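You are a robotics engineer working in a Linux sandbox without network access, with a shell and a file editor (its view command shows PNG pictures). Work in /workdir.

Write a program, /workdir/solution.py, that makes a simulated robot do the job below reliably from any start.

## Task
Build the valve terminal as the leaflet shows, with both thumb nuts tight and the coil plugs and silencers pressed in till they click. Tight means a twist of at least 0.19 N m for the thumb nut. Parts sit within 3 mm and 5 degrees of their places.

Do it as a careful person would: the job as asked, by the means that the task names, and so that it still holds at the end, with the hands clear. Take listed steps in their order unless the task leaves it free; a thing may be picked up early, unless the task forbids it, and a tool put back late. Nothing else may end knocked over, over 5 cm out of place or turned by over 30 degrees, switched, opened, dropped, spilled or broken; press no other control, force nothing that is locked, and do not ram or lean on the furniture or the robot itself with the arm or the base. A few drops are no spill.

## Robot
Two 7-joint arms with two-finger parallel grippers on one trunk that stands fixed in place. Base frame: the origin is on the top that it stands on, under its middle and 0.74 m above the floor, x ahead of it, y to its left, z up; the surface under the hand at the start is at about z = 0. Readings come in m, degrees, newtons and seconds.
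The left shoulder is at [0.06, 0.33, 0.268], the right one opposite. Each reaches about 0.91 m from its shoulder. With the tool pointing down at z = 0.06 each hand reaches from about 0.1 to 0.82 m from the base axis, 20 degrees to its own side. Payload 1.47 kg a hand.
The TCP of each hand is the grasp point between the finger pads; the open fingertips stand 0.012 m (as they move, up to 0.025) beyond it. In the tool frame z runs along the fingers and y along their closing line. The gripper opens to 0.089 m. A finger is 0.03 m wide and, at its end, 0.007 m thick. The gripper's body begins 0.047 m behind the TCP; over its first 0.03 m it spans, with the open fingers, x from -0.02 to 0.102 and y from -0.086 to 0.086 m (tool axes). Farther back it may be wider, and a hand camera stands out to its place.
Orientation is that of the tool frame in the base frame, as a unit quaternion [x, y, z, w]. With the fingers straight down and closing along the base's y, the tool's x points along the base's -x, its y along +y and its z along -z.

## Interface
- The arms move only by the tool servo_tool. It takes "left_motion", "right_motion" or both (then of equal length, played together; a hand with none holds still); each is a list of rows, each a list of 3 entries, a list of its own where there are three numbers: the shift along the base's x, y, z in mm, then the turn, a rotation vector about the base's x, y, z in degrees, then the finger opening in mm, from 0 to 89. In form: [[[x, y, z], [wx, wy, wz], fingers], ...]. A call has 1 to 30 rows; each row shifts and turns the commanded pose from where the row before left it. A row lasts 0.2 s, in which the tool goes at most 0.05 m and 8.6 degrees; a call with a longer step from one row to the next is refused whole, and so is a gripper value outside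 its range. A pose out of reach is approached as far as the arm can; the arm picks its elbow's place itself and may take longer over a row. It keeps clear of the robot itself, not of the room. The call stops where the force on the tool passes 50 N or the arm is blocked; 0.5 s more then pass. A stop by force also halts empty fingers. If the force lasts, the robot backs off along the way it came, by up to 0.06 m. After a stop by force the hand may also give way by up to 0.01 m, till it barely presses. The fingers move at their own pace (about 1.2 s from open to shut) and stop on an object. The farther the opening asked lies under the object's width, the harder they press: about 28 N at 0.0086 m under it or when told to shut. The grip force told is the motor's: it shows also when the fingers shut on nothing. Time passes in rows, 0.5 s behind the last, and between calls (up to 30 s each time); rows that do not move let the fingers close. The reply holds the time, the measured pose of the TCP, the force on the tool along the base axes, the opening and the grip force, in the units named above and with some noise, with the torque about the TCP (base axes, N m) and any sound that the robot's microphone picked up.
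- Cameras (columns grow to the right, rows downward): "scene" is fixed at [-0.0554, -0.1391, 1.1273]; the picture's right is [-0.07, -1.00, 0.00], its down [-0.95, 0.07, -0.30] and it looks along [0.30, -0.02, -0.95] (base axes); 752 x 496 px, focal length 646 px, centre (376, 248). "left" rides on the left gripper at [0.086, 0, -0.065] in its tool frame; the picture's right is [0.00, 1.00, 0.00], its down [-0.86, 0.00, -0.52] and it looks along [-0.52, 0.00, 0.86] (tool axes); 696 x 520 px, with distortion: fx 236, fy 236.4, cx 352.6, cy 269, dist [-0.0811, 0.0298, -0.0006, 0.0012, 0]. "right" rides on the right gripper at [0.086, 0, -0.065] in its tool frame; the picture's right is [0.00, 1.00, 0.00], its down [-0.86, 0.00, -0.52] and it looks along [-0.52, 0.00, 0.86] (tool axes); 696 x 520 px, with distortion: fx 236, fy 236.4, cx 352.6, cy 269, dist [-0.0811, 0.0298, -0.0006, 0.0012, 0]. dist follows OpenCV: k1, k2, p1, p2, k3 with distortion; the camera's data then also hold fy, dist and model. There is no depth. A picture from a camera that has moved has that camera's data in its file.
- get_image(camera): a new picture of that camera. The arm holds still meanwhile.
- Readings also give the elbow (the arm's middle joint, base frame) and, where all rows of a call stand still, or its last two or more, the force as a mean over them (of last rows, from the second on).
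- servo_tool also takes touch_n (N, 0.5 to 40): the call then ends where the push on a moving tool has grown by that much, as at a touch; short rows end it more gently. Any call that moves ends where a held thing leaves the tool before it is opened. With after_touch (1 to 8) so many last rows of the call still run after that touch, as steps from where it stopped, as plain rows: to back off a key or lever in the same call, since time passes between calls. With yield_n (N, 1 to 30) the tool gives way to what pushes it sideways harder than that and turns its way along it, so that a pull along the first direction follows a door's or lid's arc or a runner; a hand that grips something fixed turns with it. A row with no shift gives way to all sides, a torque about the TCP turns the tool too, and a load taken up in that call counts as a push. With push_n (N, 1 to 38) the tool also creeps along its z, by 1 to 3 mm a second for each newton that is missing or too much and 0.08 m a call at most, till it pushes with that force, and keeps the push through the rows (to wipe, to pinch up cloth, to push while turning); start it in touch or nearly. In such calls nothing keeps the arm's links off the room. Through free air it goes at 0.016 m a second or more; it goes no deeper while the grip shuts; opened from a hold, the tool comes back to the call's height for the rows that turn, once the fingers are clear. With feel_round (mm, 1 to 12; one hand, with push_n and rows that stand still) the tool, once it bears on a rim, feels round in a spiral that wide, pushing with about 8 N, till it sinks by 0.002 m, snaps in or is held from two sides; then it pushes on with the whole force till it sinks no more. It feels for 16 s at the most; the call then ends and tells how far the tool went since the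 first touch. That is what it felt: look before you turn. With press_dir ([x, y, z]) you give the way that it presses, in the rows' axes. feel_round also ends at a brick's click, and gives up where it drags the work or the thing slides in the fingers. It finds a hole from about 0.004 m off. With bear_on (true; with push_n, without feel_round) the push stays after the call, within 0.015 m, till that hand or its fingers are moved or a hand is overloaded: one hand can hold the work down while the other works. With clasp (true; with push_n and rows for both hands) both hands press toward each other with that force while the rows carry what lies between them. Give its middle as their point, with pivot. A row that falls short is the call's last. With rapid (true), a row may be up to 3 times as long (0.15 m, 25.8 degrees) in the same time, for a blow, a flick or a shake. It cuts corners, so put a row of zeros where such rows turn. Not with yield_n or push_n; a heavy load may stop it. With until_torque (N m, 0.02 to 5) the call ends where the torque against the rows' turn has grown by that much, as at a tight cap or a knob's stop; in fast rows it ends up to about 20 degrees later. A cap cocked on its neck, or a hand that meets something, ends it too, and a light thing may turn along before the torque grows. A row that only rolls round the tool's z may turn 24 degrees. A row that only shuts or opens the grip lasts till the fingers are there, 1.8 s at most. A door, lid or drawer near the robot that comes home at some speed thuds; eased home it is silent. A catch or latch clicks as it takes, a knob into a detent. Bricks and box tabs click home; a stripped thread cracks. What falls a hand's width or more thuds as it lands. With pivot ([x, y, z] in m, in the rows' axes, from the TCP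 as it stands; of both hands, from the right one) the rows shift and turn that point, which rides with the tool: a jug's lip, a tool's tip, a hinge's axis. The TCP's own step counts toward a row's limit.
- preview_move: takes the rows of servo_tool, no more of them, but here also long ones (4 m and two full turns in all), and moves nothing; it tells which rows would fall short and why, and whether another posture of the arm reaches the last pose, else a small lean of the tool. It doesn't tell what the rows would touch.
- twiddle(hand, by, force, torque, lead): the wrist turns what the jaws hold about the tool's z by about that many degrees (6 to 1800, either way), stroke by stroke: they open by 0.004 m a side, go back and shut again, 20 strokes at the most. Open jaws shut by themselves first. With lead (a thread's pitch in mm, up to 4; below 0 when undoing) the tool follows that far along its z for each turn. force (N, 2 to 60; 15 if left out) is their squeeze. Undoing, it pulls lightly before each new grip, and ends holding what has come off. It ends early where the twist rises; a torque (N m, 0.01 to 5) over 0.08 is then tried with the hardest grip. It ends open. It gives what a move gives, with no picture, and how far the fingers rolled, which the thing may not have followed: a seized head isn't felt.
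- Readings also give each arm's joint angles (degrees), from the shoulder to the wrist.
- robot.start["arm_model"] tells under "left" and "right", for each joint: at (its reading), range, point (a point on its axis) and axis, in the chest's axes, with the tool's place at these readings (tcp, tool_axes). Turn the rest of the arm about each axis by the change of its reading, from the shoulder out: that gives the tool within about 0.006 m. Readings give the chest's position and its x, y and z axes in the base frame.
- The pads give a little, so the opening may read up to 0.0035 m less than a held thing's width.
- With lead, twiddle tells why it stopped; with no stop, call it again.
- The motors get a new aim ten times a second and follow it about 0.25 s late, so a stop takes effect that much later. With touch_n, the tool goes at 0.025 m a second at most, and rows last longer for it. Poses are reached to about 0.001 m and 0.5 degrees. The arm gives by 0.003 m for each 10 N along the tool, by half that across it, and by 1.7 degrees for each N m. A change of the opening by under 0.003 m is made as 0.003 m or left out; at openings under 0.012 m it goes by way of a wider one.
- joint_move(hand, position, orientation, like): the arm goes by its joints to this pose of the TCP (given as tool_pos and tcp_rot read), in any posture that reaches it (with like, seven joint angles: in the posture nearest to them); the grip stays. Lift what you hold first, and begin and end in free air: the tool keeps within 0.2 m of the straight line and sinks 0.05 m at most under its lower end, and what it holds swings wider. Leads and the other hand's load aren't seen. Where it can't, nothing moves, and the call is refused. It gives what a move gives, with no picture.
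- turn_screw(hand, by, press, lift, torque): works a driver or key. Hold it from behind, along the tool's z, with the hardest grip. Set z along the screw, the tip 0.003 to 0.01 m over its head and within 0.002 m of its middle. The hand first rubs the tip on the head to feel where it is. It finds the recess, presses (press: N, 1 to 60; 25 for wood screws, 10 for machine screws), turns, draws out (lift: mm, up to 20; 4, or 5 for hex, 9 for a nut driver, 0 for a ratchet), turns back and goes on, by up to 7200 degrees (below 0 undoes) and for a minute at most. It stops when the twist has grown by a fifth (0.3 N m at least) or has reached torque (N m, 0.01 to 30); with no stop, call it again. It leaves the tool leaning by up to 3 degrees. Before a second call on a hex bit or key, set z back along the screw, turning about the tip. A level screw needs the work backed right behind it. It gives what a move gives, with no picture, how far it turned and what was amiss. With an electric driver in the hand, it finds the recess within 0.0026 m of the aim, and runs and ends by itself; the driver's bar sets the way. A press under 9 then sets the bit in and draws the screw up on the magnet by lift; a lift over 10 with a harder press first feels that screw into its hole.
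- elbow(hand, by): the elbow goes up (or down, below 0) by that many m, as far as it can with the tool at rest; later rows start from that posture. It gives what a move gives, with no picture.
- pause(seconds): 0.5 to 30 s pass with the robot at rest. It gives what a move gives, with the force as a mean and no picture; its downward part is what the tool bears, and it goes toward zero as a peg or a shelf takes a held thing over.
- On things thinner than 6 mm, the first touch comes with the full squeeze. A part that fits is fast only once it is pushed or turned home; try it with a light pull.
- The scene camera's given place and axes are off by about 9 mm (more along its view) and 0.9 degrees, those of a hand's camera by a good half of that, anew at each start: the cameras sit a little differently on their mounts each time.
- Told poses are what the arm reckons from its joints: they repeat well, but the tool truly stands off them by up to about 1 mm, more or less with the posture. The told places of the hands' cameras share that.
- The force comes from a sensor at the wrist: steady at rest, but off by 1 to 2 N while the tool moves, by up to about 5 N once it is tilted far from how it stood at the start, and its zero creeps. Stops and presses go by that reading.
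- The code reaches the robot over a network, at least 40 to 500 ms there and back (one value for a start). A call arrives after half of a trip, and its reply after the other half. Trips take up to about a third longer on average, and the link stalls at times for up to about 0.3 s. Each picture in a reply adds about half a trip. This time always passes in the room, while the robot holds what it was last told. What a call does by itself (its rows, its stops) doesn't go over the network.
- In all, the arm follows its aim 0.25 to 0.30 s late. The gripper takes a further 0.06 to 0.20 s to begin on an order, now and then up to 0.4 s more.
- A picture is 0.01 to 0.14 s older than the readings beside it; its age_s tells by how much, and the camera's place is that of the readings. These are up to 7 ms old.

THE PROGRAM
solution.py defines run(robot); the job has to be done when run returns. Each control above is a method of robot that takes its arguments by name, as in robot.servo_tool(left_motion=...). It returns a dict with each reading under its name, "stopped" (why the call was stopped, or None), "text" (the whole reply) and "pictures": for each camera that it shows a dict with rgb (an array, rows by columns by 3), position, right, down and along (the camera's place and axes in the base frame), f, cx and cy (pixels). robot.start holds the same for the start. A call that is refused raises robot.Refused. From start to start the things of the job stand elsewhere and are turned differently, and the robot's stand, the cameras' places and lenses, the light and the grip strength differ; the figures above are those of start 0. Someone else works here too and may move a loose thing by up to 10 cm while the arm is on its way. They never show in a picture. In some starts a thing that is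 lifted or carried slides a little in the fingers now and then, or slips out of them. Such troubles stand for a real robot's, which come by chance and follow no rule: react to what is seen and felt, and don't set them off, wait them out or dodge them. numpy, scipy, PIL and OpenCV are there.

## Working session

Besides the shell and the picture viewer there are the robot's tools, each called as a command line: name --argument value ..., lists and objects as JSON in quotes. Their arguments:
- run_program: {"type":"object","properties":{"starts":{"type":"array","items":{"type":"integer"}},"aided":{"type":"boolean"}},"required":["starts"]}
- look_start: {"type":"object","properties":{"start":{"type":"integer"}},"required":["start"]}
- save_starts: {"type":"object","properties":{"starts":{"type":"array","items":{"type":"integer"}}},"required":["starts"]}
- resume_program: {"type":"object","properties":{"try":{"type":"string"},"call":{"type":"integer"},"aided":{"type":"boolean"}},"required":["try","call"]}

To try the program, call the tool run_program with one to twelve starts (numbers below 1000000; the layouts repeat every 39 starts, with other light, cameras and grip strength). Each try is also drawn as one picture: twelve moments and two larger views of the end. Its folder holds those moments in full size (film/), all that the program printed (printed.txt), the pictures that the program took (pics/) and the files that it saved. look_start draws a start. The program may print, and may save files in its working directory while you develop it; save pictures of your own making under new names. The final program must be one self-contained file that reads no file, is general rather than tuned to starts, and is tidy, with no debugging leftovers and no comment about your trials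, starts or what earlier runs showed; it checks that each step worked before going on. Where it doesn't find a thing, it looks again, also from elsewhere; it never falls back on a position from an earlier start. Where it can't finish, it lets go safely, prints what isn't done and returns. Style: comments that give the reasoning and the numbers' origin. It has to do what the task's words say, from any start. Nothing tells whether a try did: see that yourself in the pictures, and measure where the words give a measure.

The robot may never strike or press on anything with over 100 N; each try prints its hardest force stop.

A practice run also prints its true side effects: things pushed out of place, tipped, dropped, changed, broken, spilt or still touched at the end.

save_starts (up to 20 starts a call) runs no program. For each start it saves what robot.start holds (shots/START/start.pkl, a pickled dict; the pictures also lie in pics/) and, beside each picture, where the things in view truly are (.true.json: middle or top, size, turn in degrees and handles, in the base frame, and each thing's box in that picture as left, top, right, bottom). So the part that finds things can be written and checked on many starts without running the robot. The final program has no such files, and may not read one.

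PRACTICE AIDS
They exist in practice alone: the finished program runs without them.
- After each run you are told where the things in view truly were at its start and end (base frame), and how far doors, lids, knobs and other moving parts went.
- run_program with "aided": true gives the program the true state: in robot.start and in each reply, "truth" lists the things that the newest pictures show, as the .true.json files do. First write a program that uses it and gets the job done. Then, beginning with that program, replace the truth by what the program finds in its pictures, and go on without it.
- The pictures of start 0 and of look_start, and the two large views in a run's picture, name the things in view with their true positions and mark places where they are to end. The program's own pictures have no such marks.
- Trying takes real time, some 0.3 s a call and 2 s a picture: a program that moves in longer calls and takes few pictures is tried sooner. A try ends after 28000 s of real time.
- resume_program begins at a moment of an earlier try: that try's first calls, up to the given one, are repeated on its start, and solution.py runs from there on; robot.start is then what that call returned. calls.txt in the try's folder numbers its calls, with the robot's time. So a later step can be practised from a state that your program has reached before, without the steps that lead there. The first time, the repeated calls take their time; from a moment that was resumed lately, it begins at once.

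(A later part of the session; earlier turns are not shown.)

```bash
cd /workdir && cat src/60_plans.py src/65_manifold.py src/68_reading.py
```

```text
# ---------------------------------------------------------------- planning a part's way

# How an arm gets at a part: the part's pose as the grasp takes it, the opening of the fingers,
# the tool's pose in free air from which it comes down, and the arm's posture up there.
Access = namedtuple("Access", "pose opening hover joints cost")
Move = namedtuple("Move", "arm grasp pick place fits")
Drag = namedtuple("Drag", "arm access way cost")


class Thing:
    """A part at a pose, with how sharply and how surely it was last seen there."""

    def __init__(self, kind, pose):
        self.kind, self.pose, self.fitted = kind, pose, False
        self.sharpness, self.trust, self.inspected = 0.0, 0.0, False

    @property
    def middle(self):
        return apply(self.pose, self.kind.shape.middle)

    @property
    def solids(self):
        return [(self.pose, solid) for solid in self.kind.shape.solids]


class Bench:
    """What is known to stand on the table, and the ways to move a part among it."""

    def __init__(self, rig):
        self.rig, self.things = rig, []
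        self.manifold = None
        self.fixtures = []  # posed solids besides the manifold: the leaflet, the wall and the side tables
        self.body = [(np.eye(4), solid) for solid in TRUNK + [solid for arm in rig.arms for solid in arm.chain.column]]
        self.barred = []  # arms with tool poses that turned out not to work

    def solids(self, without=None):
        posed = self.fixtures + [solid for thing in self.things if thing is not without for solid in thing.solids]
        return posed + [(self.manifold, solid) for solid in MANIFOLD.solids if self.manifold is not None]

    def loose(self, kind):
        return [thing for thing in self.things if thing.kind is kind and not thing.fitted]

    def space(self, arm, without=None, parked=False, extra=()):
        other = self.rig.other(arm)
        return Space(arm, other, other.parking if parked else other.joints, self.solids(without) + list(extra))

    def send(self, arm, joints, opening=None):
        """Takes an arm to a posture, with the other one out of its way."""
        other = self.rig.other(arm)
        if not other.parked:
            other.travel(other.parking, self.space(other))
        if opening is not None and abs(opening - arm.asked) > 0.5:
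            arm.grip(opening)
        arm.travel(joints, self.space(arm))

    @contextlib.contextmanager
    def barring(self, arm, tool):
        """After a setback in this block, the arm is not sent to this pose of the tool again."""
        try:
            yield
        except Setback:
            self.barred.append((arm.side, tool))
            raise

    def access(self, arm, space, kind, grasp, poses, gaps, tries=3):
        """The cheapest way for an arm to get a grasp on to a part in one of some poses, or None.

        The gaps are what the fingers may stand open on each side of the part, the wider ones preferred.
        """
        tools, options = poses @ grasp.tool, []
        usable = space.for_hand(tools, hand_spheres(grasp.width)) > 0.4
        for side, tool in self.barred:
            usable &= (side != arm.side) | (length(difference(np.broadcast_to(tool, tools.shape), tools)) > 20)
        rows = np.flatnonzero(usable)
        for gap in gaps:
            if len(rows):
                spheres = hand_spheres(grasp.width + 2 * gap)
                way = np.array([raised(tools[rows], height) for height in (0, 6, 14, LIFT)])
                room = space.for_hand(way, spheres, -np.inf).min(0)
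                cost = 2 * (gaps[0] - gap) + 2 * np.maximum(0, 7 - room)
                cost += np.maximum(0, 22 - space.body.clearance(carry(way, spheres)).min(0))
                options += [(c, row, grasp.width + 2 * gap) for c, row, r in zip(cost, rows, room) if r > 0.4]
                rows = rows[room < 4]
        # Worth trying first are the poses that lean the hand towards its shoulder and keep its roll joint free.
        outward = unit((tools[:, :3, 3] - arm.chain.shoulder) * (1, 1, 0))
        awkward = -10 * (outward * tools[:, :3, 2]).sum(1) + 20 * np.maximum(0, -(outward * tools[:, :3, 0]).sum(1) - 0.75)
        load, found = carry(inverse(grasp.tool), kind.spheres), []
        for cost, row, opening in sorted(options, key=lambda option: option[0] + awkward[option[1]])[:tries]:
            above = raised(tools[row], LIFT)
            hover = space.way_up(above, hand_spheres(opening), load)
            if posture := hover is not None and arm.reach([hover, above, tools[row]], space):
                found.append(Access(poses[row], opening, hover, posture.joints, cost + posture.cost))
        return min(found, key=lambda access: access.cost, default=None)

    def plan(self, thing, goal, put_downs=(0, 1, 2, 3)):
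        """The first move of a part's way to its goal, on which it is put down as seldom as may be, of the numbers given."""
        kind = thing.kind
        spaces = {arm: self.space(arm, thing, parked=True) for arm in self.rig.arms}
        # A part's way leads from stop to stop: "here", "goal", or a rest on an open spot of the table.
        stops = {(rest, tuple(spot), yaw): shift(*spot) @ turn((heading(self.manifold) + yaw) * Z) @ kind.rests[rest]
                 for spot in self.free_spots(thing) for yaw in (0, 180, 45, 225, 90, 270, 135, 315) for rest in range(len(kind.rests))}
        poses = {"here": thing.pose, "goal": goal, **stops}

        @functools.cache
        def access(arm, index, stop):
            gaps = RELEASE_GAPS if stop == "goal" else PICK_GAPS
            return self.access(arm, spaces[arm], kind, kind.grasps[index], poses[stop] @ kind.twins, gaps)

        def move(arm, index, start, end):
            if access(arm, index, start) and access(arm, index, end):
                return Move(arm, kind.grasps[index], access(arm, index, start), access(arm, index, end), end == "goal")
            return None

        @functools.cache
        def onward(start, count, limit):
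            """The first move of a way with so many put-downs, on which nothing but the first pick is more awkward than the limit."""
            if not count:
                moves = [move(arm, index, start, "goal") for arm in spaces for index in range(len(kind.fitting))]
                return min((each for each in moves if each and move_cost(each) < limit), key=move_cost, default=None)
            useful = kind.holds & (kind.turns_needed < count)[:, None]
            picks = [(kind.grasps[index].cost + pick.cost, arm, index) for arm in spaces for index in np.flatnonzero(useful.any(0))
                     if (pick := access(arm, index, start)) and (start == "here" or pick.cost < limit / 2)]
            for _, arm, index in sorted(picks, key=lambda pick: pick[0])[:4]:
                for end in stops:
                    first = useful[end[0], index] and move(arm, index, start, end)
                    if first and first.place.cost < limit / 2 and onward(end, count - 1, limit):
                        return first
            return None

        direct = onward("here", 0, np.inf) if 0 in put_downs else None
        if direct:
            staged = move_cost(direct) > AWKWARD and 1 in put_downs and onward("here", 1, AWKWARD)
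            return staged if staged and move_cost(staged) + AWKWARD / 2 < move_cost(direct) else direct
        ways = (onward("here", count, limit) for count in put_downs if count for limit in (AWKWARD, 2 * AWKWARD))
        return next(filter(None, ways), None)

    def plan_drag(self, thing):
        """For a part that no grasp gets at, a way to slide it into the open with the shut fingertips on its top; or None."""
        half, own = thing.kind.shape.bounds.half, Obstacles(thing.solids)
        over = thing.middle + 100 * Z + np.outer((0, -0.4, 0.4), thing.pose[:3, half.argmax()] * half.max())
        tops = [eye - (depth - 1) * Z for eye in over if np.isfinite(depth := own.cast(eye, -Z[None])[0][0])]
        ways = np.array([far * spoke(angle) for far in (20, 40, 70) for angle in steps_along(np.pi, 0.4)])
        slides = np.array([[shift(*(share * way)) for share in np.linspace(0, 1, 9)] for way in ways])
        # A part lies in the open when the fingers have 30 mm round it and the hand, 95 mm higher up, has 120.
        posed, spheres = self.solids(thing) + self.body, carry(slides @ thing.pose, thing.kind.spheres)
        room = Obstacles(posed).clearance(spheres, 30)
        openness = 2 * room + Obstacles(posed + [(self.manifold, SKYLINE)]).clearance(spheres + (0, 0, 95, 0), 120)
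        gain = (room >= np.minimum(room[:, :1] - 0.3, 4)).all(1) * (openness[:, -1] - openness[:, 0] - 0.1 * length(ways))
        drags = []
        for lean, arm in itertools.product((0, 25, 45), self.rig.arms):
            space = self.space(arm, parked=True)
            tools = np.array([shift(*top) @ touch for top in tops for touch in touches(lean)])
            access = self.access(arm, space, thing.kind, Grasp(np.eye(4), 0, 0), tools, (0,), tries=16)
            for k in np.argsort(-gain)[:12] if access else ():
                path = slides[k] @ access.pose
                passable = gain[k] > 3 and self.space(arm, thing, parked=True).for_hand(path, hand_spheres(0)).min() > 0.4
                if passable and arm.reach([access.hover, access.pose, path[-1]], space):
                    # Flat on the part, the fingertips hold it far better than with an edge.
                    drags.append(Drag(arm, access, ways[k], access.cost + 0.6 * lean - 0.5 * gain[k]))
                    break
        return min(drags, key=lambda drag: drag.cost, default=None)

    def hemmed_in(self, thing, later):
        """Whether a hand would have no easy way to a part if these posed solids stood there as well."""
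        kind, spaces = thing.kind, [(arm, self.space(arm, thing, parked=True, extra=later)) for arm in self.rig.arms]
        ways = (self.access(arm, space, kind, grasp, thing.pose @ kind.twins, PICK_GAPS) for grasp in kind.grasps for arm, space in spaces)
        return not any(access and access.cost < AWKWARD / 2 for access in ways)

    def free_spots(self, thing, count=5):
        """Open places on the table to put a part down, at an easy reach and not far from where it is."""
        grid = apply(self.manifold, np.array(list(itertools.product(range(-440, 441, 20), range(-260, 121, 20), [0]))))
        radius = length(thing.kind.shape.bounds.half[:2])
        probes = np.column_stack([grid + 10 * Z, np.full(len(grid), radius)])[:, None]
        room = Obstacles(self.solids(thing) + self.body).clearance(probes, 90)
        reaches = np.array([length((grid - arm.chain.shoulder)[:, :2]) for arm in self.rig.arms])
        cost = 0.1 * length(grid - thing.middle) - room + 0.4 * np.maximum(0, np.abs(reaches - 480) - 110).sum(0)
        cost[(room < 15) | (length(grid - thing.middle) < 30)] = np.inf
        spots = []
        while len(spots) < count and np.isfinite(cost.min()):
            spots.append(grid[cost.argmin()])
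            cost[length(grid - spots[-1]) < 90] = np.inf
        return spots


def move_cost(move):
    return move.grasp.cost + move.pick.cost + move.place.cost + 0.02 * length(move.pick.joints - move.place.joints)


AWKWARD = 56.0  # a move that costs more is cramped enough to prefer putting the part down on the way
LIFT = 25.0  # the last stretch down to a part, and the first one up, is always plumb
PICK_GAPS, RELEASE_GAPS = (10, 6, 3.5), (3, 2)
# ---------------------------------------------------------------- finding the manifold and measuring the cameras

def spot_manifold(view, yaws):
    """The manifold's rough pose by its five dark gaskets, sought in the picture redrawn from above; None if they don't show."""
    cell, half, centre = 3.0, 190, 330 * X  # the stations then lie 12 cells apart
    steps = np.arange(-half, half + 1) * cell
    pixels = view.pixels(np.stack([*np.meshgrid(steps, steps), np.full((len(steps),) * 2, DECK)], -1) + centre)
    top = view.sample(np.log(view.rgb.mean(2) + 5), pixels)

    def best(yaws, scales):
        found = []
        for yaw, scale in itertools.product(yaws, scales):
            spin = cv2.getRotationMatrix2D((half, half), yaw, 1 / scale)
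            turned = cv2.warpAffine(top, spin, top.shape, borderMode=cv2.BORDER_REPLICATE)
            gasket, deck = cv2.blur(turned, (7, 17)), cv2.blur(turned, (5, 17))
            sides = np.array([np.roll(deck, at + side, 1) - np.roll(gasket, at, 1) for at in range(-24, 25, 12) for side in (-6, 6)])
            _, contrast, _, middle = cv2.minMaxLoc(np.minimum(sides.mean(0), sides.min(0) + 0.3))
            found.append((contrast, yaw, scale, middle))
        return max(found)

    # A camera that sits up to 20 mm off its told place shows the pattern up to a tenth larger or smaller.
    rough = best(yaws, (0.95, 1.05))[1]
    contrast, yaw, scale, middle = best(rough + np.arange(-3.0, 4), np.arange(0.89, 1.12, 0.02))
    if contrast < 0.55:  # the gaskets are darker than the deck by 0.7 to 1 in log brightness
        return None
    pose = shift(*centre) @ turn(yaw * Z) @ shift(*((np.array(middle) - half) * cell * scale))
    return shift(*((view.eye - apply(pose, DECK * Z)) * (1 - 1 / scale))) @ pose


def right_way_round(view, pose):
    """The gaskets look the same from both sides; the blue ports are at the back."""
    def blueness(candidate):
        rims = [(x + 6 * np.cos(a), y + 6 * np.sin(a), PORT_TOP) for x, y in PORTS for a in range(6)]
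        pixels = view.pixels(apply(candidate, rims))
        rgb = view.sample(view.rgb, pixels[None])[0] + 5
        return (np.log(rgb[:, 2] / rgb[:, 0]).clip(0) * view.shows(pixels)).sum()

    return max((pose, pose @ turn(180 * Z)), key=blueness)


# One picture's measure of the manifold: the pose in the camera's frame, and the information on it in base axes.
Sighting = namedtuple("Sighting", "view seen information")


def sight_manifold(view, cover, known):
    """Measures the manifold in one picture; a known pose, if there is one, narrows the search for its heading."""
    pose = spot_manifold(view, np.arange(-180.0, 0, 4) if known is None else [heading(known)])
    if pose is None:
        return None
    pose = right_way_round(view, pose) if known is None else pose
    # The gaskets alone come first: the many parallel edges round the deck are easily taken for each other.
    prior = stiffness((20, 20, 20, 0.7, 0.7, 5))
    pose = fit_pose(GASKETS, pose, [(view, cover)], prior, (4, 3, 3, 2, 2))
    pose = fit_pose(MANIFOLD, pose, [(view, cover)], prior, (2.5, 2.5, 2, 2, 1.5, 1.5))
    match = match_edges(view, MANIFOLD, pose, cover, 1.5)
    if (match.weights * (np.abs(match.misses) < 0.6)).sum() < max(200, 0.5 * len(match.misses)):
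        return None
    information = normal_equations(match, pose[:3, 3], 1.5)[0] + 1e-3 * np.eye(6)
    # The arm truly stands up to 1 mm off its told pose, which no number of edge points averages out.
    doubt = np.linalg.inv(information) + np.diag(np.square([0.5, 0.5, 0.5, 0.2, 0.2, 0.1]))
    # Glare widens bright faces by a fraction of a pixel, which shows as an error in range: 0.5 mm at 250, 3 at 600.
    sight_line = pose[:3, 3] - view.eye
    doubt[:3, :3] += np.outer(sight_line, sight_line) * (8e-6 * length(sight_line)) ** 2
    return Sighting(view, inverse(view.pose) @ pose, np.linalg.inv(doubt))


def calibrate(cameras, sightings):
    """Sets the cameras' mounts so that all sightings show one manifold that stands on the table, and gives its pose."""
    first = sightings[0].view.pose @ sightings[0].seen
    weights = [np.linalg.cholesky(sighting.information).T for sighting in sightings]

    def settle(values):
        for camera, step in zip(cameras, values[3:].reshape(-1, 6)):
            camera.mount = moved(camera.told_mount, step)
        return shift(first[0, 3] + values[0], first[1, 3] + values[1]) @ turn((heading(first) + values[2]) * Z)

    def misses(values):
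        pose = settle(values)
        rows = [weight @ difference(pose, s.view.pose @ s.seen) for s, weight in zip(sightings, weights)]
        softened = [row / (1 + (length(row) / 6) ** 2) ** 0.25 for row in rows]  # one bad fit must not spoil the rest
        return np.concatenate(softened + [values[3:] / np.tile([10, 10, 10, 0.7, 0.7, 0.7], len(cameras))])

    return settle(least_squares(misses, np.zeros(3 + 6 * len(cameras))).x)
# ---------------------------------------------------------------- finding parts in a picture

# The materials that betray a part on the table, the least patch of them (mm2) that counts, and the parts that may be behind it.
SEEDS = [(("red",), 150, [CLAMP]), (("blue",), 60, [BLUE]), (("orange", "brown", "brass"), 50, [COIL_PLUG, MUFFLER, THUMB]),
         (("light", "dark", "black"), 150, [WHITE, BLUE, BLANK, STAND])]
ON_TABLE = stiffness((3, 3, 0.01, 0.01, 0.01, 8))


def refine(view, thing, cover, prior):
    """Fits a thing to the edges, which may lie up to 2.2 mm off at first, and gives their support."""
    shape, reach = thing.kind.shape, max(2, 2.2 * view.scale(thing.middle))
    thing.pose = fit_pose(shape, thing.pose, [(view, cover)], prior, np.geomspace(reach, 1.5, 5))
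    return support(view, shape, thing.pose, cover)


def identify(evidence, patch, kinds, upset, level=0.0):
    """The part of one of these kinds, lying on this level, that best explains a patch, and its support.

    A part is taken to lie as it was laid out unless the picture clearly says otherwise or its kind is among the upset.
    """
    view, chance, found = evidence.view, np.random.default_rng(0), []
    for kind in kinds:
        shape = kind.shape
        for order, rest in enumerate(raised(np.array(kind.rests), level)):
            odds, count = (1, 400) if order == 0 else (0.95, 400) if kind in upset else (0.75, 120)
            # Each guess lays some point of the part, turned some way, on some pixel of the patch.
            guesses = np.column_stack([np.zeros((count, 2)), np.linspace(0, 360, count)])
            points = apply(planar(guesses) @ rest, chance.choice(shape.face_points, (count, 1)))[:, 0]
            rays = evidence.rays[chance.choice(patch, count)]
            guesses[:, :2] = (view.eye + rays * (points - view.eye)[:, 2:] / rays[:, 2:] - points)[:, :2]
            best, area = climb(lambda values: evidence.weigh(shape, planar(values) @ rest)[0], guesses,
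                               np.abs(rest[:3, :3]) @ shape.bounds.half, flips=True)
            found.append((odds * area, Thing(kind, planar(best[None])[0] @ rest)))
    found.sort(key=lambda each: -each[0])
    cover = Obstacles(evidence.posed)
    rivals = [(area, thing, refine(view, thing, cover, ON_TABLE)) for area, thing in found[:3] if area >= 0.7 * max(found[0][0], 0)]
    return max(rivals, key=lambda rival: rival[0] * (0.5 + rival[2]), default=(0, None, 0))[1:]


def detect(evidence, wanted, upset):
    """The parts of the wanted kinds that a picture shows besides its known scene, the largest patches taken first."""
    found, tried = [], {colours: np.zeros(len(evidence.rays), bool) for colours, _, _ in SEEDS}
    for _ in range(24):
        patches = [(area, patch, colours, kinds) for colours, least, kinds in SEEDS if wanted.intersection(kinds)
                   for area, patch in evidence.patches(colours) if area > least and tried[colours][patch].mean() < 0.5]
        if not patches:
            break
        _, patch, colours, kinds = max(patches, key=lambda each: each[0])
        tried[colours][patch] = True
        thing, backing = identify(evidence, patch, [kind for kind in kinds if kind in wanted], upset)
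        if thing:
            seen = evidence.appraise(thing.kind.shape, thing.pose)
            room = Obstacles(evidence.posed).clearance(carry(thing.pose, thing.kind.spheres))
            # True parts fit by 0.4 to 0.85 with a support of 0.5 to 1; shadows and slivers of other things fail in one of these.
            if min(seen.fit / 0.25, backing / 0.4, (seen.fit + backing) / 0.9, seen.share / 0.4) > 1 and room > -4:
                thing.sharpness, thing.trust = seen.sharpness, seen.fit + backing + min(seen.sharpness, 1)
                evidence.paint(thing.solids)
                found.append(thing)
    return found
```

```bash
cd /workdir && cat src/70_lookout.py src/80_handling.py
```

```text
# ---------------------------------------------------------------- looking about

Viewpoint = namedtuple("Viewpoint", "cost arm joints tool")
GRID = np.stack(np.meshgrid(np.arange(-600.0, 601, 20), np.arange(-370.0, 401, 20), [8.0]), -1)[:, :, 0]  # over the table


class Lookout:
    """Takes the pictures, and keeps what the bench knows in step with them."""

    def __init__(self, bench):
        self.bench, self.rig = bench, bench.rig
        self.sightings, self.sheets = [], []
        self.upset = set()  # kinds of which a part may have fallen over
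        self.doubt = np.ones(GRID.shape[:2])  # how much it is worth looking at each cell of the grid

    def viewpoints(self, arm, point, height, ahead):
        """From all round, easy postures with the fingers down that have a point this far below and ahead of the camera."""
        space, mount = self.bench.space(arm, parked=True), arm.camera.told_mount
        place = shift(-ahead, 0, height) @ DOWN @ shift(*-mount[:3, 3])
        tools = np.array([shift(*point) @ turn(yaw * Z) @ place for yaw in range(0, 360, 30)])
        found = []
        for tool in tools[space.for_hand(tools, hand_spheres(WIDEST), FLOOR - MARGIN) > MARGIN + 2]:
            eye = (tool @ mount)[:3, 3]
            if not any(solids.hide(eye, point[None])[0] for solids in (space.room, space.column)):
                joints, cost = arm.reach([tool], space) or (None, np.inf)
                if cost < AWKWARD:  # the arm that is out already saves parking it
                    found.append(Viewpoint(cost + 10 * (not self.rig.other(arm).parked), arm, joints, tool))
        return found

    def visit(self, options, cost=lambda option: option.cost):
        """Takes a picture from the best viewpoint that the arm gets to; gives the arm and the view, or None."""
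        for option in sorted(options, key=cost)[:4]:
            try:
                self.bench.send(option.arm, option.joints, opening=WIDEST)
                return option.arm, option.arm.look()
            except Setback:
                continue
        return None

    # ------------------------------------------------ the fixed scene

    def sight(self, arm, view):
        """Measures the manifold in a picture and adjusts it, and the cameras, to all measures so far."""
        cover = Obstacles((view.tool, solid) for solid in arm.cover(12))
        sighting = sight_manifold(view, cover, self.bench.manifold)
        if sighting:
            self.sightings.append(sighting)
            self.bench.manifold = calibrate([each.camera for each in self.rig.arms], self.sightings)

    def begin(self):
        """Finds the manifold, has each camera see it from all sides to learn where that camera sits, and reads these views."""
        bench, views = self.bench, [(arm, arm.view_of(self.rig.robot.start)) for arm in self.rig.arms]
        for arm, view in views:
            self.sight(arm, view)
        if bench.manifold is None:
            self.seek_manifold()
        bench.fixtures = [(bench.manifold, solid) for solid in SURROUNDINGS]
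        bench.fixtures += [(bench.manifold @ pose, solid) for pose, solid in LEAFLET_ZONE]
        for arm in self.rig.arms:
            arm.choose_parking(bench.space(arm, parked=True))
        for arm in self.rig.arms[::-1]:
            options = [option for x in (-45, 45) for option in self.viewpoints(arm, apply(bench.manifold, (x, 0, 45)), 210, 100)]
            for _ in range(7):
                if sum(sighting.view.camera is arm.camera for sighting in self.sightings) > 3:
                    break
                taken = np.array([view.tool for each, view in views if each is arm])

                def sameness(option):
                    steps = difference(taken, np.broadcast_to(option.tool, taken.shape))
                    return option.cost - (0.1 * length(steps[:, :2]).clip(0, 150) + 0.6 * length(steps[:, 3:]).clip(0, 70)).min()

                if seen := self.visit(options, sameness):
                    views.append(seen)
                    self.sight(*seen)
        self.find_leaflet(views)
        for arm, view in views[2:]:
            self.observe(arm, view)

    def seek_manifold(self):
        """Looks for the manifold from well above the leaflet, over the middle of each arm's reach."""
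        for arm, y, yaw in itertools.product(self.rig.arms, (0, 150, -150), (0, 40, -40)):
            tool = shift(300, y, 400) @ turn(yaw * Z) @ DOWN
            posture = arm.reach([tool], self.bench.space(arm, parked=True))
            if seen := posture and self.visit([Viewpoint(posture.cost, arm, posture.joints, tool)]):
                self.sight(*seen)
            if self.bench.manifold is not None:
                return
        raise Setback("the manifold is nowhere to be seen")

    def find_leaflet(self, views):
        """Fits the leaflet to where paper hides the table, and keeps the arms off its true place from then on."""
        bench, samples = self.bench, []
        for arm, view in views:
            evidence = self.evidence(arm, view, [])
            pixels = np.flatnonzero(evidence.colours == TABLE_TOP)[::17]
            gains = evidence.gain(evidence.coarse_tones.reshape(-1, 3)[pixels], LIGHT, TABLE_TOP)
            samples.append((view.eye, evidence.rays[pixels], gains))

        def paper(values):
            tents = [Obstacles(leaflet(pose)[1:]) for pose in bench.manifold @ planar(values)]
            return np.array([sum(gains[tent.cast(eye, rays)[1] >= 0].sum() for eye, rays, gains in samples) for tent in tents])

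        guesses = np.array(list(itertools.product(range(-150, 151, 60), range(215, 320, 25), range(-16, 17, 8))), float)
        best, _ = climb(paper, guesses, np.array([210, 100]), steps=(10, 6, 4, 3, 2, 1))
        self.sheets = leaflet(bench.manifold @ planar(best[None])[0], grown=6)
        bench.fixtures = [(bench.manifold, solid) for solid in SURROUNDINGS] + self.sheets

    # ------------------------------------------------ the parts

    def scene(self, arm, tool, things, grown=2.5):
        """What an arm's camera has before it: the fixed scene, the robot, and these things."""
        posed = [(self.bench.manifold, solid) for solid in [TABLE] + MANIFOLD.solids] + self.sheets
        posed += [(tool, solid) for solid in arm.cover(grown)]
        return posed + self.bench.body + [solid for thing in things for solid in thing.solids]

    def evidence(self, arm, view, things):
        return Evidence(view, self.scene(arm, view.tool, things))

    def covered(self, arm, tool):
        """Which cells of the grid an arm's camera sees from this tool pose, near enough to be sure of a plug."""
        eye, cells = tool @ arm.camera.mount, apply(self.bench.manifold, GRID.reshape(-1, 3))
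        seen = arm.camera.shows(arm.camera.pixels(apply(inverse(eye), cells)), 15) & (length(cells - eye[:3, 3]) < 450)
        seen[seen] = ~Obstacles(self.scene(arm, tool, self.bench.things)).hide(eye[:3, 3], cells[seen], grown=3)
        return seen.reshape(GRID.shape[:2])

    def observe(self, arm, view):
        """Reads a picture: a part that it gainsays, or shows much better than before, is found anew."""
        things = self.bench.things
        evidence, doubted = self.evidence(arm, view, [thing for thing in things if thing.fitted]), []
        for thing in sorted((thing for thing in things if not thing.fitted), key=lambda thing: length(thing.middle - view.eye)):
            seen = evidence.appraise(thing.kind.shape, thing.pose)
            judged = seen.share > 0.4 and length(thing.middle - view.eye) < FARTHEST - 60
            if judged and (seen.fit < 0.1 or seen.sharpness > 1.25 * thing.sharpness):
                doubted.append((thing, seen))
            else:
                evidence.paint(thing.solids)
        wanted = {kind for kind in KINDS if sum(thing.kind is kind and thing.fitted for thing in things) < kind.count}
        fresh = detect(evidence, wanted, self.upset)
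        taken = Obstacles(solid for thing in fresh for solid in thing.solids)
        for thing, seen in doubted:
            if seen.fit < 0 or taken.clearance(carry(thing.pose, thing.kind.spheres)) < -3:
                things.remove(thing)
                self.suspect(thing.middle, 0.3 * (seen.fit < 0))
        things += fresh
        for kind in KINDS:  # where there seem to be too many, the least sure are old places or illusions
            ranked = sorted((thing for thing in things if thing.kind is kind),
                            key=lambda thing: -thing.trust - 9 * thing.fitted - 0.5 * (thing in fresh))
            for thing in ranked[kind.count:]:
                things.remove(thing)
        self.doubt[self.covered(arm, view.tool)] *= 0.15

    def suspect(self, point, weight=1.0):
        """Makes the next search begin round this point."""
        self.doubt += weight * np.exp(-0.5 * (length((apply(self.bench.manifold, GRID) - point)[..., :2]) / 90) ** 2)

    def search(self):
        """Takes and reads one more picture, of the part of the table that is most in doubt."""
        bench, cells = self.bench, apply(self.bench.manifold, GRID)
        body = Obstacles(self.scene(self.rig.arms[0], raised(DOWN, 1000), bench.things)[1:])
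        free = body.clearance(np.dstack([cells, np.zeros(cells.shape[:2])])[..., None, :]) > 8
        # Parts are laid out within reach, and seldom behind the leaflet or at the table's rim.
        worth = free * np.exp(-(length(GRID[..., :2] / (560, 330)) / 1.1) ** 4)
        for _ in range(8):
            most = cv2.GaussianBlur(self.doubt * worth, (0, 0), 3) * free
            point = cells.reshape(-1, 3)[most.argmax()]
            options = [option for arm in self.rig.arms for height, ahead in ((250, 70), (230, 210))
                       for option in self.viewpoints(arm, point, height, ahead)]
            stake = (self.doubt * worth * (length(cells - point) < 300)).sum()
            seen = self.visit(options, lambda option: option.cost
                              - 80 * (self.doubt * worth)[self.covered(option.arm, option.tool)].sum() / stake)
            self.doubt[length(cells - point) < 70] *= 0.3
            if seen:
                return self.observe(*seen)
        raise Setback("the arms find no place to look from")

    def survey(self):
        """Looks about till the whole kit is known, so that no hand comes down on a part unseen."""
        for _ in range(10):
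            if len(self.bench.things) < sum(kind.count for kind in KINDS):
                self.search()

    def find(self, kind):
        """The loose parts of a kind, searched for if none is known."""
        for _ in range(14):
            if self.bench.loose(kind):
                return self.bench.loose(kind)
            self.search()
        raise Setback(f"no {kind.name} is to be found")

    def inspect(self, thing):
        """Looks closely at a part that was only seen from afar, as its heading or kind may be wrong; tells whether it did."""
        if thing.sharpness > 0.7 or thing.inspected:
            return False
        thing.inspected, point = True, thing.middle * (1, 1, 0) + (2 * thing.middle[2] + 3) * Z
        for height, ahead in ((165, 70), (190, 150), (260, 60)):
            if seen := self.visit([option for arm in self.rig.arms for option in self.viewpoints(arm, point, height, ahead)]):
                self.observe(*seen)
                return True
        return False
# ---------------------------------------------------------------- picking up and putting down

def gap_between(kind, pose, other):
    """How far a part's middle is shifted (mm), and the part turned (degrees), from one pose to another."""
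    to_middle = shift(*kind.shape.middle)
    step = difference(pose @ to_middle, other @ to_middle)
    return length(step[:3]), length(step[3:])


class Hold:
    """A part between an arm's fingers, with its pose in the tool's frame."""

    def __init__(self, thing, move):
        self.thing, self.move, self.arm, self.shape = thing, move, move.arm, thing.kind.shape
        # Closing, the fingers centre the part and square it up; along their faces it stays as it lay.
        to_middle = shift(*self.shape.middle)
        planned = inverse(move.grasp.tool) @ to_middle
        step = difference(planned, inverse(self.arm.tool) @ thing.pose @ to_middle) * (1, 0, 1, 0, 1, 0)
        self.pose = moved(planned, step) @ inverse(to_middle)

    @property
    def lost(self):
        return self.arm.opening < self.move.grasp.width - 4.5  # the pads give by up to 3.5

    def measure(self, view):
        """Finds the part in the fingers, where it may have slid downward and outward, and gives its edges' support."""
        cover, slide = Obstacles((view.tool, solid) for solid in self.arm.cover(0)), unit(view.tool[:3, 2] - Z)
        axes = frame(np.cross(view.tool[:3, 1], slide), view.tool[:3, 1], slide, 0 * Z)
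        # The camera lies in the plane that a part can swivel in, so only the long bar shows a swivel.
        swivels = (0, -4, 4) if self.thing.kind is CLAMP else (0,)
        guesses = [shift(*(slid * slide)) @ view.tool @ turn(angle * Y) @ self.pose for slid in (0, 2, 4.5) for angle in swivels]
        fits = [best_fit(view, self.shape, some, cover, stiffness((0.05, 0.5, 0.5, 0.1, 0.05 + max(swivels), 0.1), axes))
                for some in (guesses[:1], guesses)]
        pose, backing = fits[int(fits[1][1] > fits[0][1] + 0.1)]
        self.pose = inverse(view.tool) @ pose
        self.arm.load = carry(self.pose, self.thing.kind.spheres)
        return backing


class Hands:
    """Takes parts from the table and puts them back on it."""

    def __init__(self, lookout):
        self.lookout, self.bench = lookout, lookout.bench
        self.hold = None

    def look_again(self, arm, thing):
        """Finds a part anew in this arm's picture, and gives it as it now lies; it has to be about where it was."""
        thing.sharpness = 0
        self.lookout.observe(arm, arm.look())
        near = [other for other in self.bench.loose(thing.kind) if length(other.middle - thing.middle) < 20]
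        if not near:
            raise Setback(f"the {thing.kind.name} is no longer there")
        return min(near, key=lambda other: length(other.middle - thing.middle))

    def approach(self, arm, access, tool):
        """Takes an empty hand over a pose of the tool."""
        with self.bench.barring(arm, tool):
            self.bench.send(arm, access.joints, access.opening)

    def pick(self, thing, move):
        """Takes a part and lifts it into free air."""
        bench, arm, kind, grasp = self.bench, move.arm, thing.kind, move.grasp
        self.approach(arm, move.pick, move.pick.pose @ grasp.tool)
        thing = self.look_again(arm, thing)
        pose = kind.twin_near(thing.pose, move.pick.pose)
        access = bench.access(arm, bench.space(arm, thing), kind, grasp, pose[None], PICK_GAPS)
        if access is None or gap_between(kind, move.pick.pose, pose)[1] > 20:
            raise Setback(f"the {kind.name} lies otherwise than it seemed")
        move, tool = move._replace(pick=access), pose @ grasp.tool
        if access.opening != move.pick.opening or abs(arm.asked - access.opening) > 0.5:
            arm.grip(access.opening)
        thing.sharpness = 0  # whatever comes of it, the next picture of it is to be read anew
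        with bench.barring(arm, tool):
            arm.go(access.hover)
            arm.go(raised(tool, LIFT), touch_n=8)
            arm.go(tool, pace=5, touch_n=8, rest=1)

        # Someone may have moved it meanwhile; if not, this closest look tells best how it will sit in the fingers.
        view, thing.pose = arm.look(), pose
        cover = Obstacles(self.lookout.scene(arm, view.tool, [other for other in bench.things if other is not thing], grown=0))
        if refine(view, thing, cover, stiffness((1.5, 1.5, 0.3, 0.2, 0.2, 3))) < 0.4:
            raise Setback(f"the {kind.name} is not between the fingers")
        arm.grip(0)
        if abs(arm.opening - grasp.width + 1.5) > 3:
            arm.grip(access.opening)
            raise Setback(f"the fingers did not close on the {kind.name} as they should")
        bench.things.remove(thing)
        self.hold = Hold(thing, move)
        arm.load = carry(self.hold.pose, kind.spheres)
        arm.go(raised(tool, LIFT), pace=12)
        arm.go(access.hover, pace=15)

    def carry_to(self, access):
        hold = self.hold
        try:
            self.bench.send(hold.arm, access.joints)
        except Setback:
            if not hold.lost:
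                self.bench.barred.append((hold.arm.side, access.pose @ hold.move.grasp.tool))
            raise

    def let_go(self, opening):
        """Opens the fingers; the part stays where the hand has it."""
        hold, self.hold = self.hold, None
        hold.thing.pose, hold.thing.sharpness = hold.arm.tool @ hold.pose, 0
        hold.arm.load = hold.arm.load[:0]
        self.bench.things.append(hold.thing)
        hold.arm.grip(opening)

    def set_down(self, access):
        """Puts the held part on the table, by touch."""
        hold, arm = self.hold, self.hold.arm
        self.carry_to(access)
        hold.measure(arm.look())
        # However the part sits in the fingers now, the hand keeps its planned tilt and only stops higher or lower.
        tool = access.pose @ hold.move.grasp.tool
        tool = raised(tool, max(-apply(tool @ hold.pose, hold.shape.edge_points)[:, 2].min(), -1))
        arm.go(raised(tool, LIFT), touch_n=8)
        arm.go(raised(tool, 6), touch_n=8)
        arm.servo(raised(tool, -3), pace=1.5, touch_n=3)
        if hold.lost:
            raise Setback(f"the {hold.thing.kind.name} slipped")
        self.let_go(access.opening)
        self.lookout.upset.add(hold.thing.kind)
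        self.withdraw(arm)
        self.lookout.observe(arm, arm.look())

    def drag(self, thing, drag):
        """Slides a part over the table, pressing on it with the shut fingertips, whose pads grip better than the table does."""
        arm, was = drag.arm, thing.middle
        self.approach(arm, drag.access, drag.access.pose)
        thing = self.look_again(arm, thing)
        if length(thing.middle - was) > 4:
            raise Setback(f"the {thing.kind.name} lies otherwise than it seemed")
        tool = shift(*(thing.middle - was)) @ drag.access.pose
        with self.bench.barring(arm, tool):
            arm.go(raised(tool, LIFT), touch_n=8)
            arm.go(raised(tool, 5), pace=5, touch_n=8)
        arm.servo(raised(tool, -8), pace=1.5, touch_n=3)
        arm.servo(raised(arm.aim, -1.5), rest=1)  # the arm gives, and so presses with some 5 N
        arm.servo(shift(*drag.way) @ arm.aim, pace=4, touch_n=15)
        thing.pose, thing.sharpness = shift(*((arm.tool - tool)[:3, 3] * (1, 1, 0))) @ thing.pose, 0
        self.withdraw(arm)
        self.lookout.observe(arm, arm.look())

    def withdraw(self, arm):
        """Takes a hand up into free air."""
        space, hand = self.bench.space(arm), hand_spheres(arm.opening)
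        if space.for_hand(arm.tool[None], np.vstack([hand, arm.load]), FLOOR - MARGIN)[0] <= MARGIN:
            above = raised(arm.aim, LIFT)
            hover = space.way_up(above, hand, arm.load)
            arm.servo(above, pace=12)
            arm.servo(raised(above, 70) if hover is None else hover)

    def recover(self):
        """After a setback: puts back what is still held, frees the hands, and looks at where it happened."""
        for _ in range(3):
            if self.hold and not self.hold.lost:
                try:
                    self.withdraw(self.hold.arm)
                    self.set_down(self.hold.move.pick)
                except Setback:
                    continue
        if self.hold and not self.hold.lost:  # no way back: down to whatever lies below, so that nothing falls
            arm = self.hold.arm
            arm.servo(raised(arm.aim, -arm.aim[2, 3]), pace=3, touch_n=4)
            self.let_go(arm.opening + 6)
        if self.hold:
            arm = self.hold.arm
            self.lookout.upset.add(self.hold.thing.kind)
            self.lookout.suspect(arm.tool[:3, 3], 3)
            self.hold, arm.load = None, arm.load[:0]
        for arm in self.bench.rig.arms:
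            if not arm.parked:
                self.withdraw(arm)
                self.lookout.observe(arm, arm.look())
```

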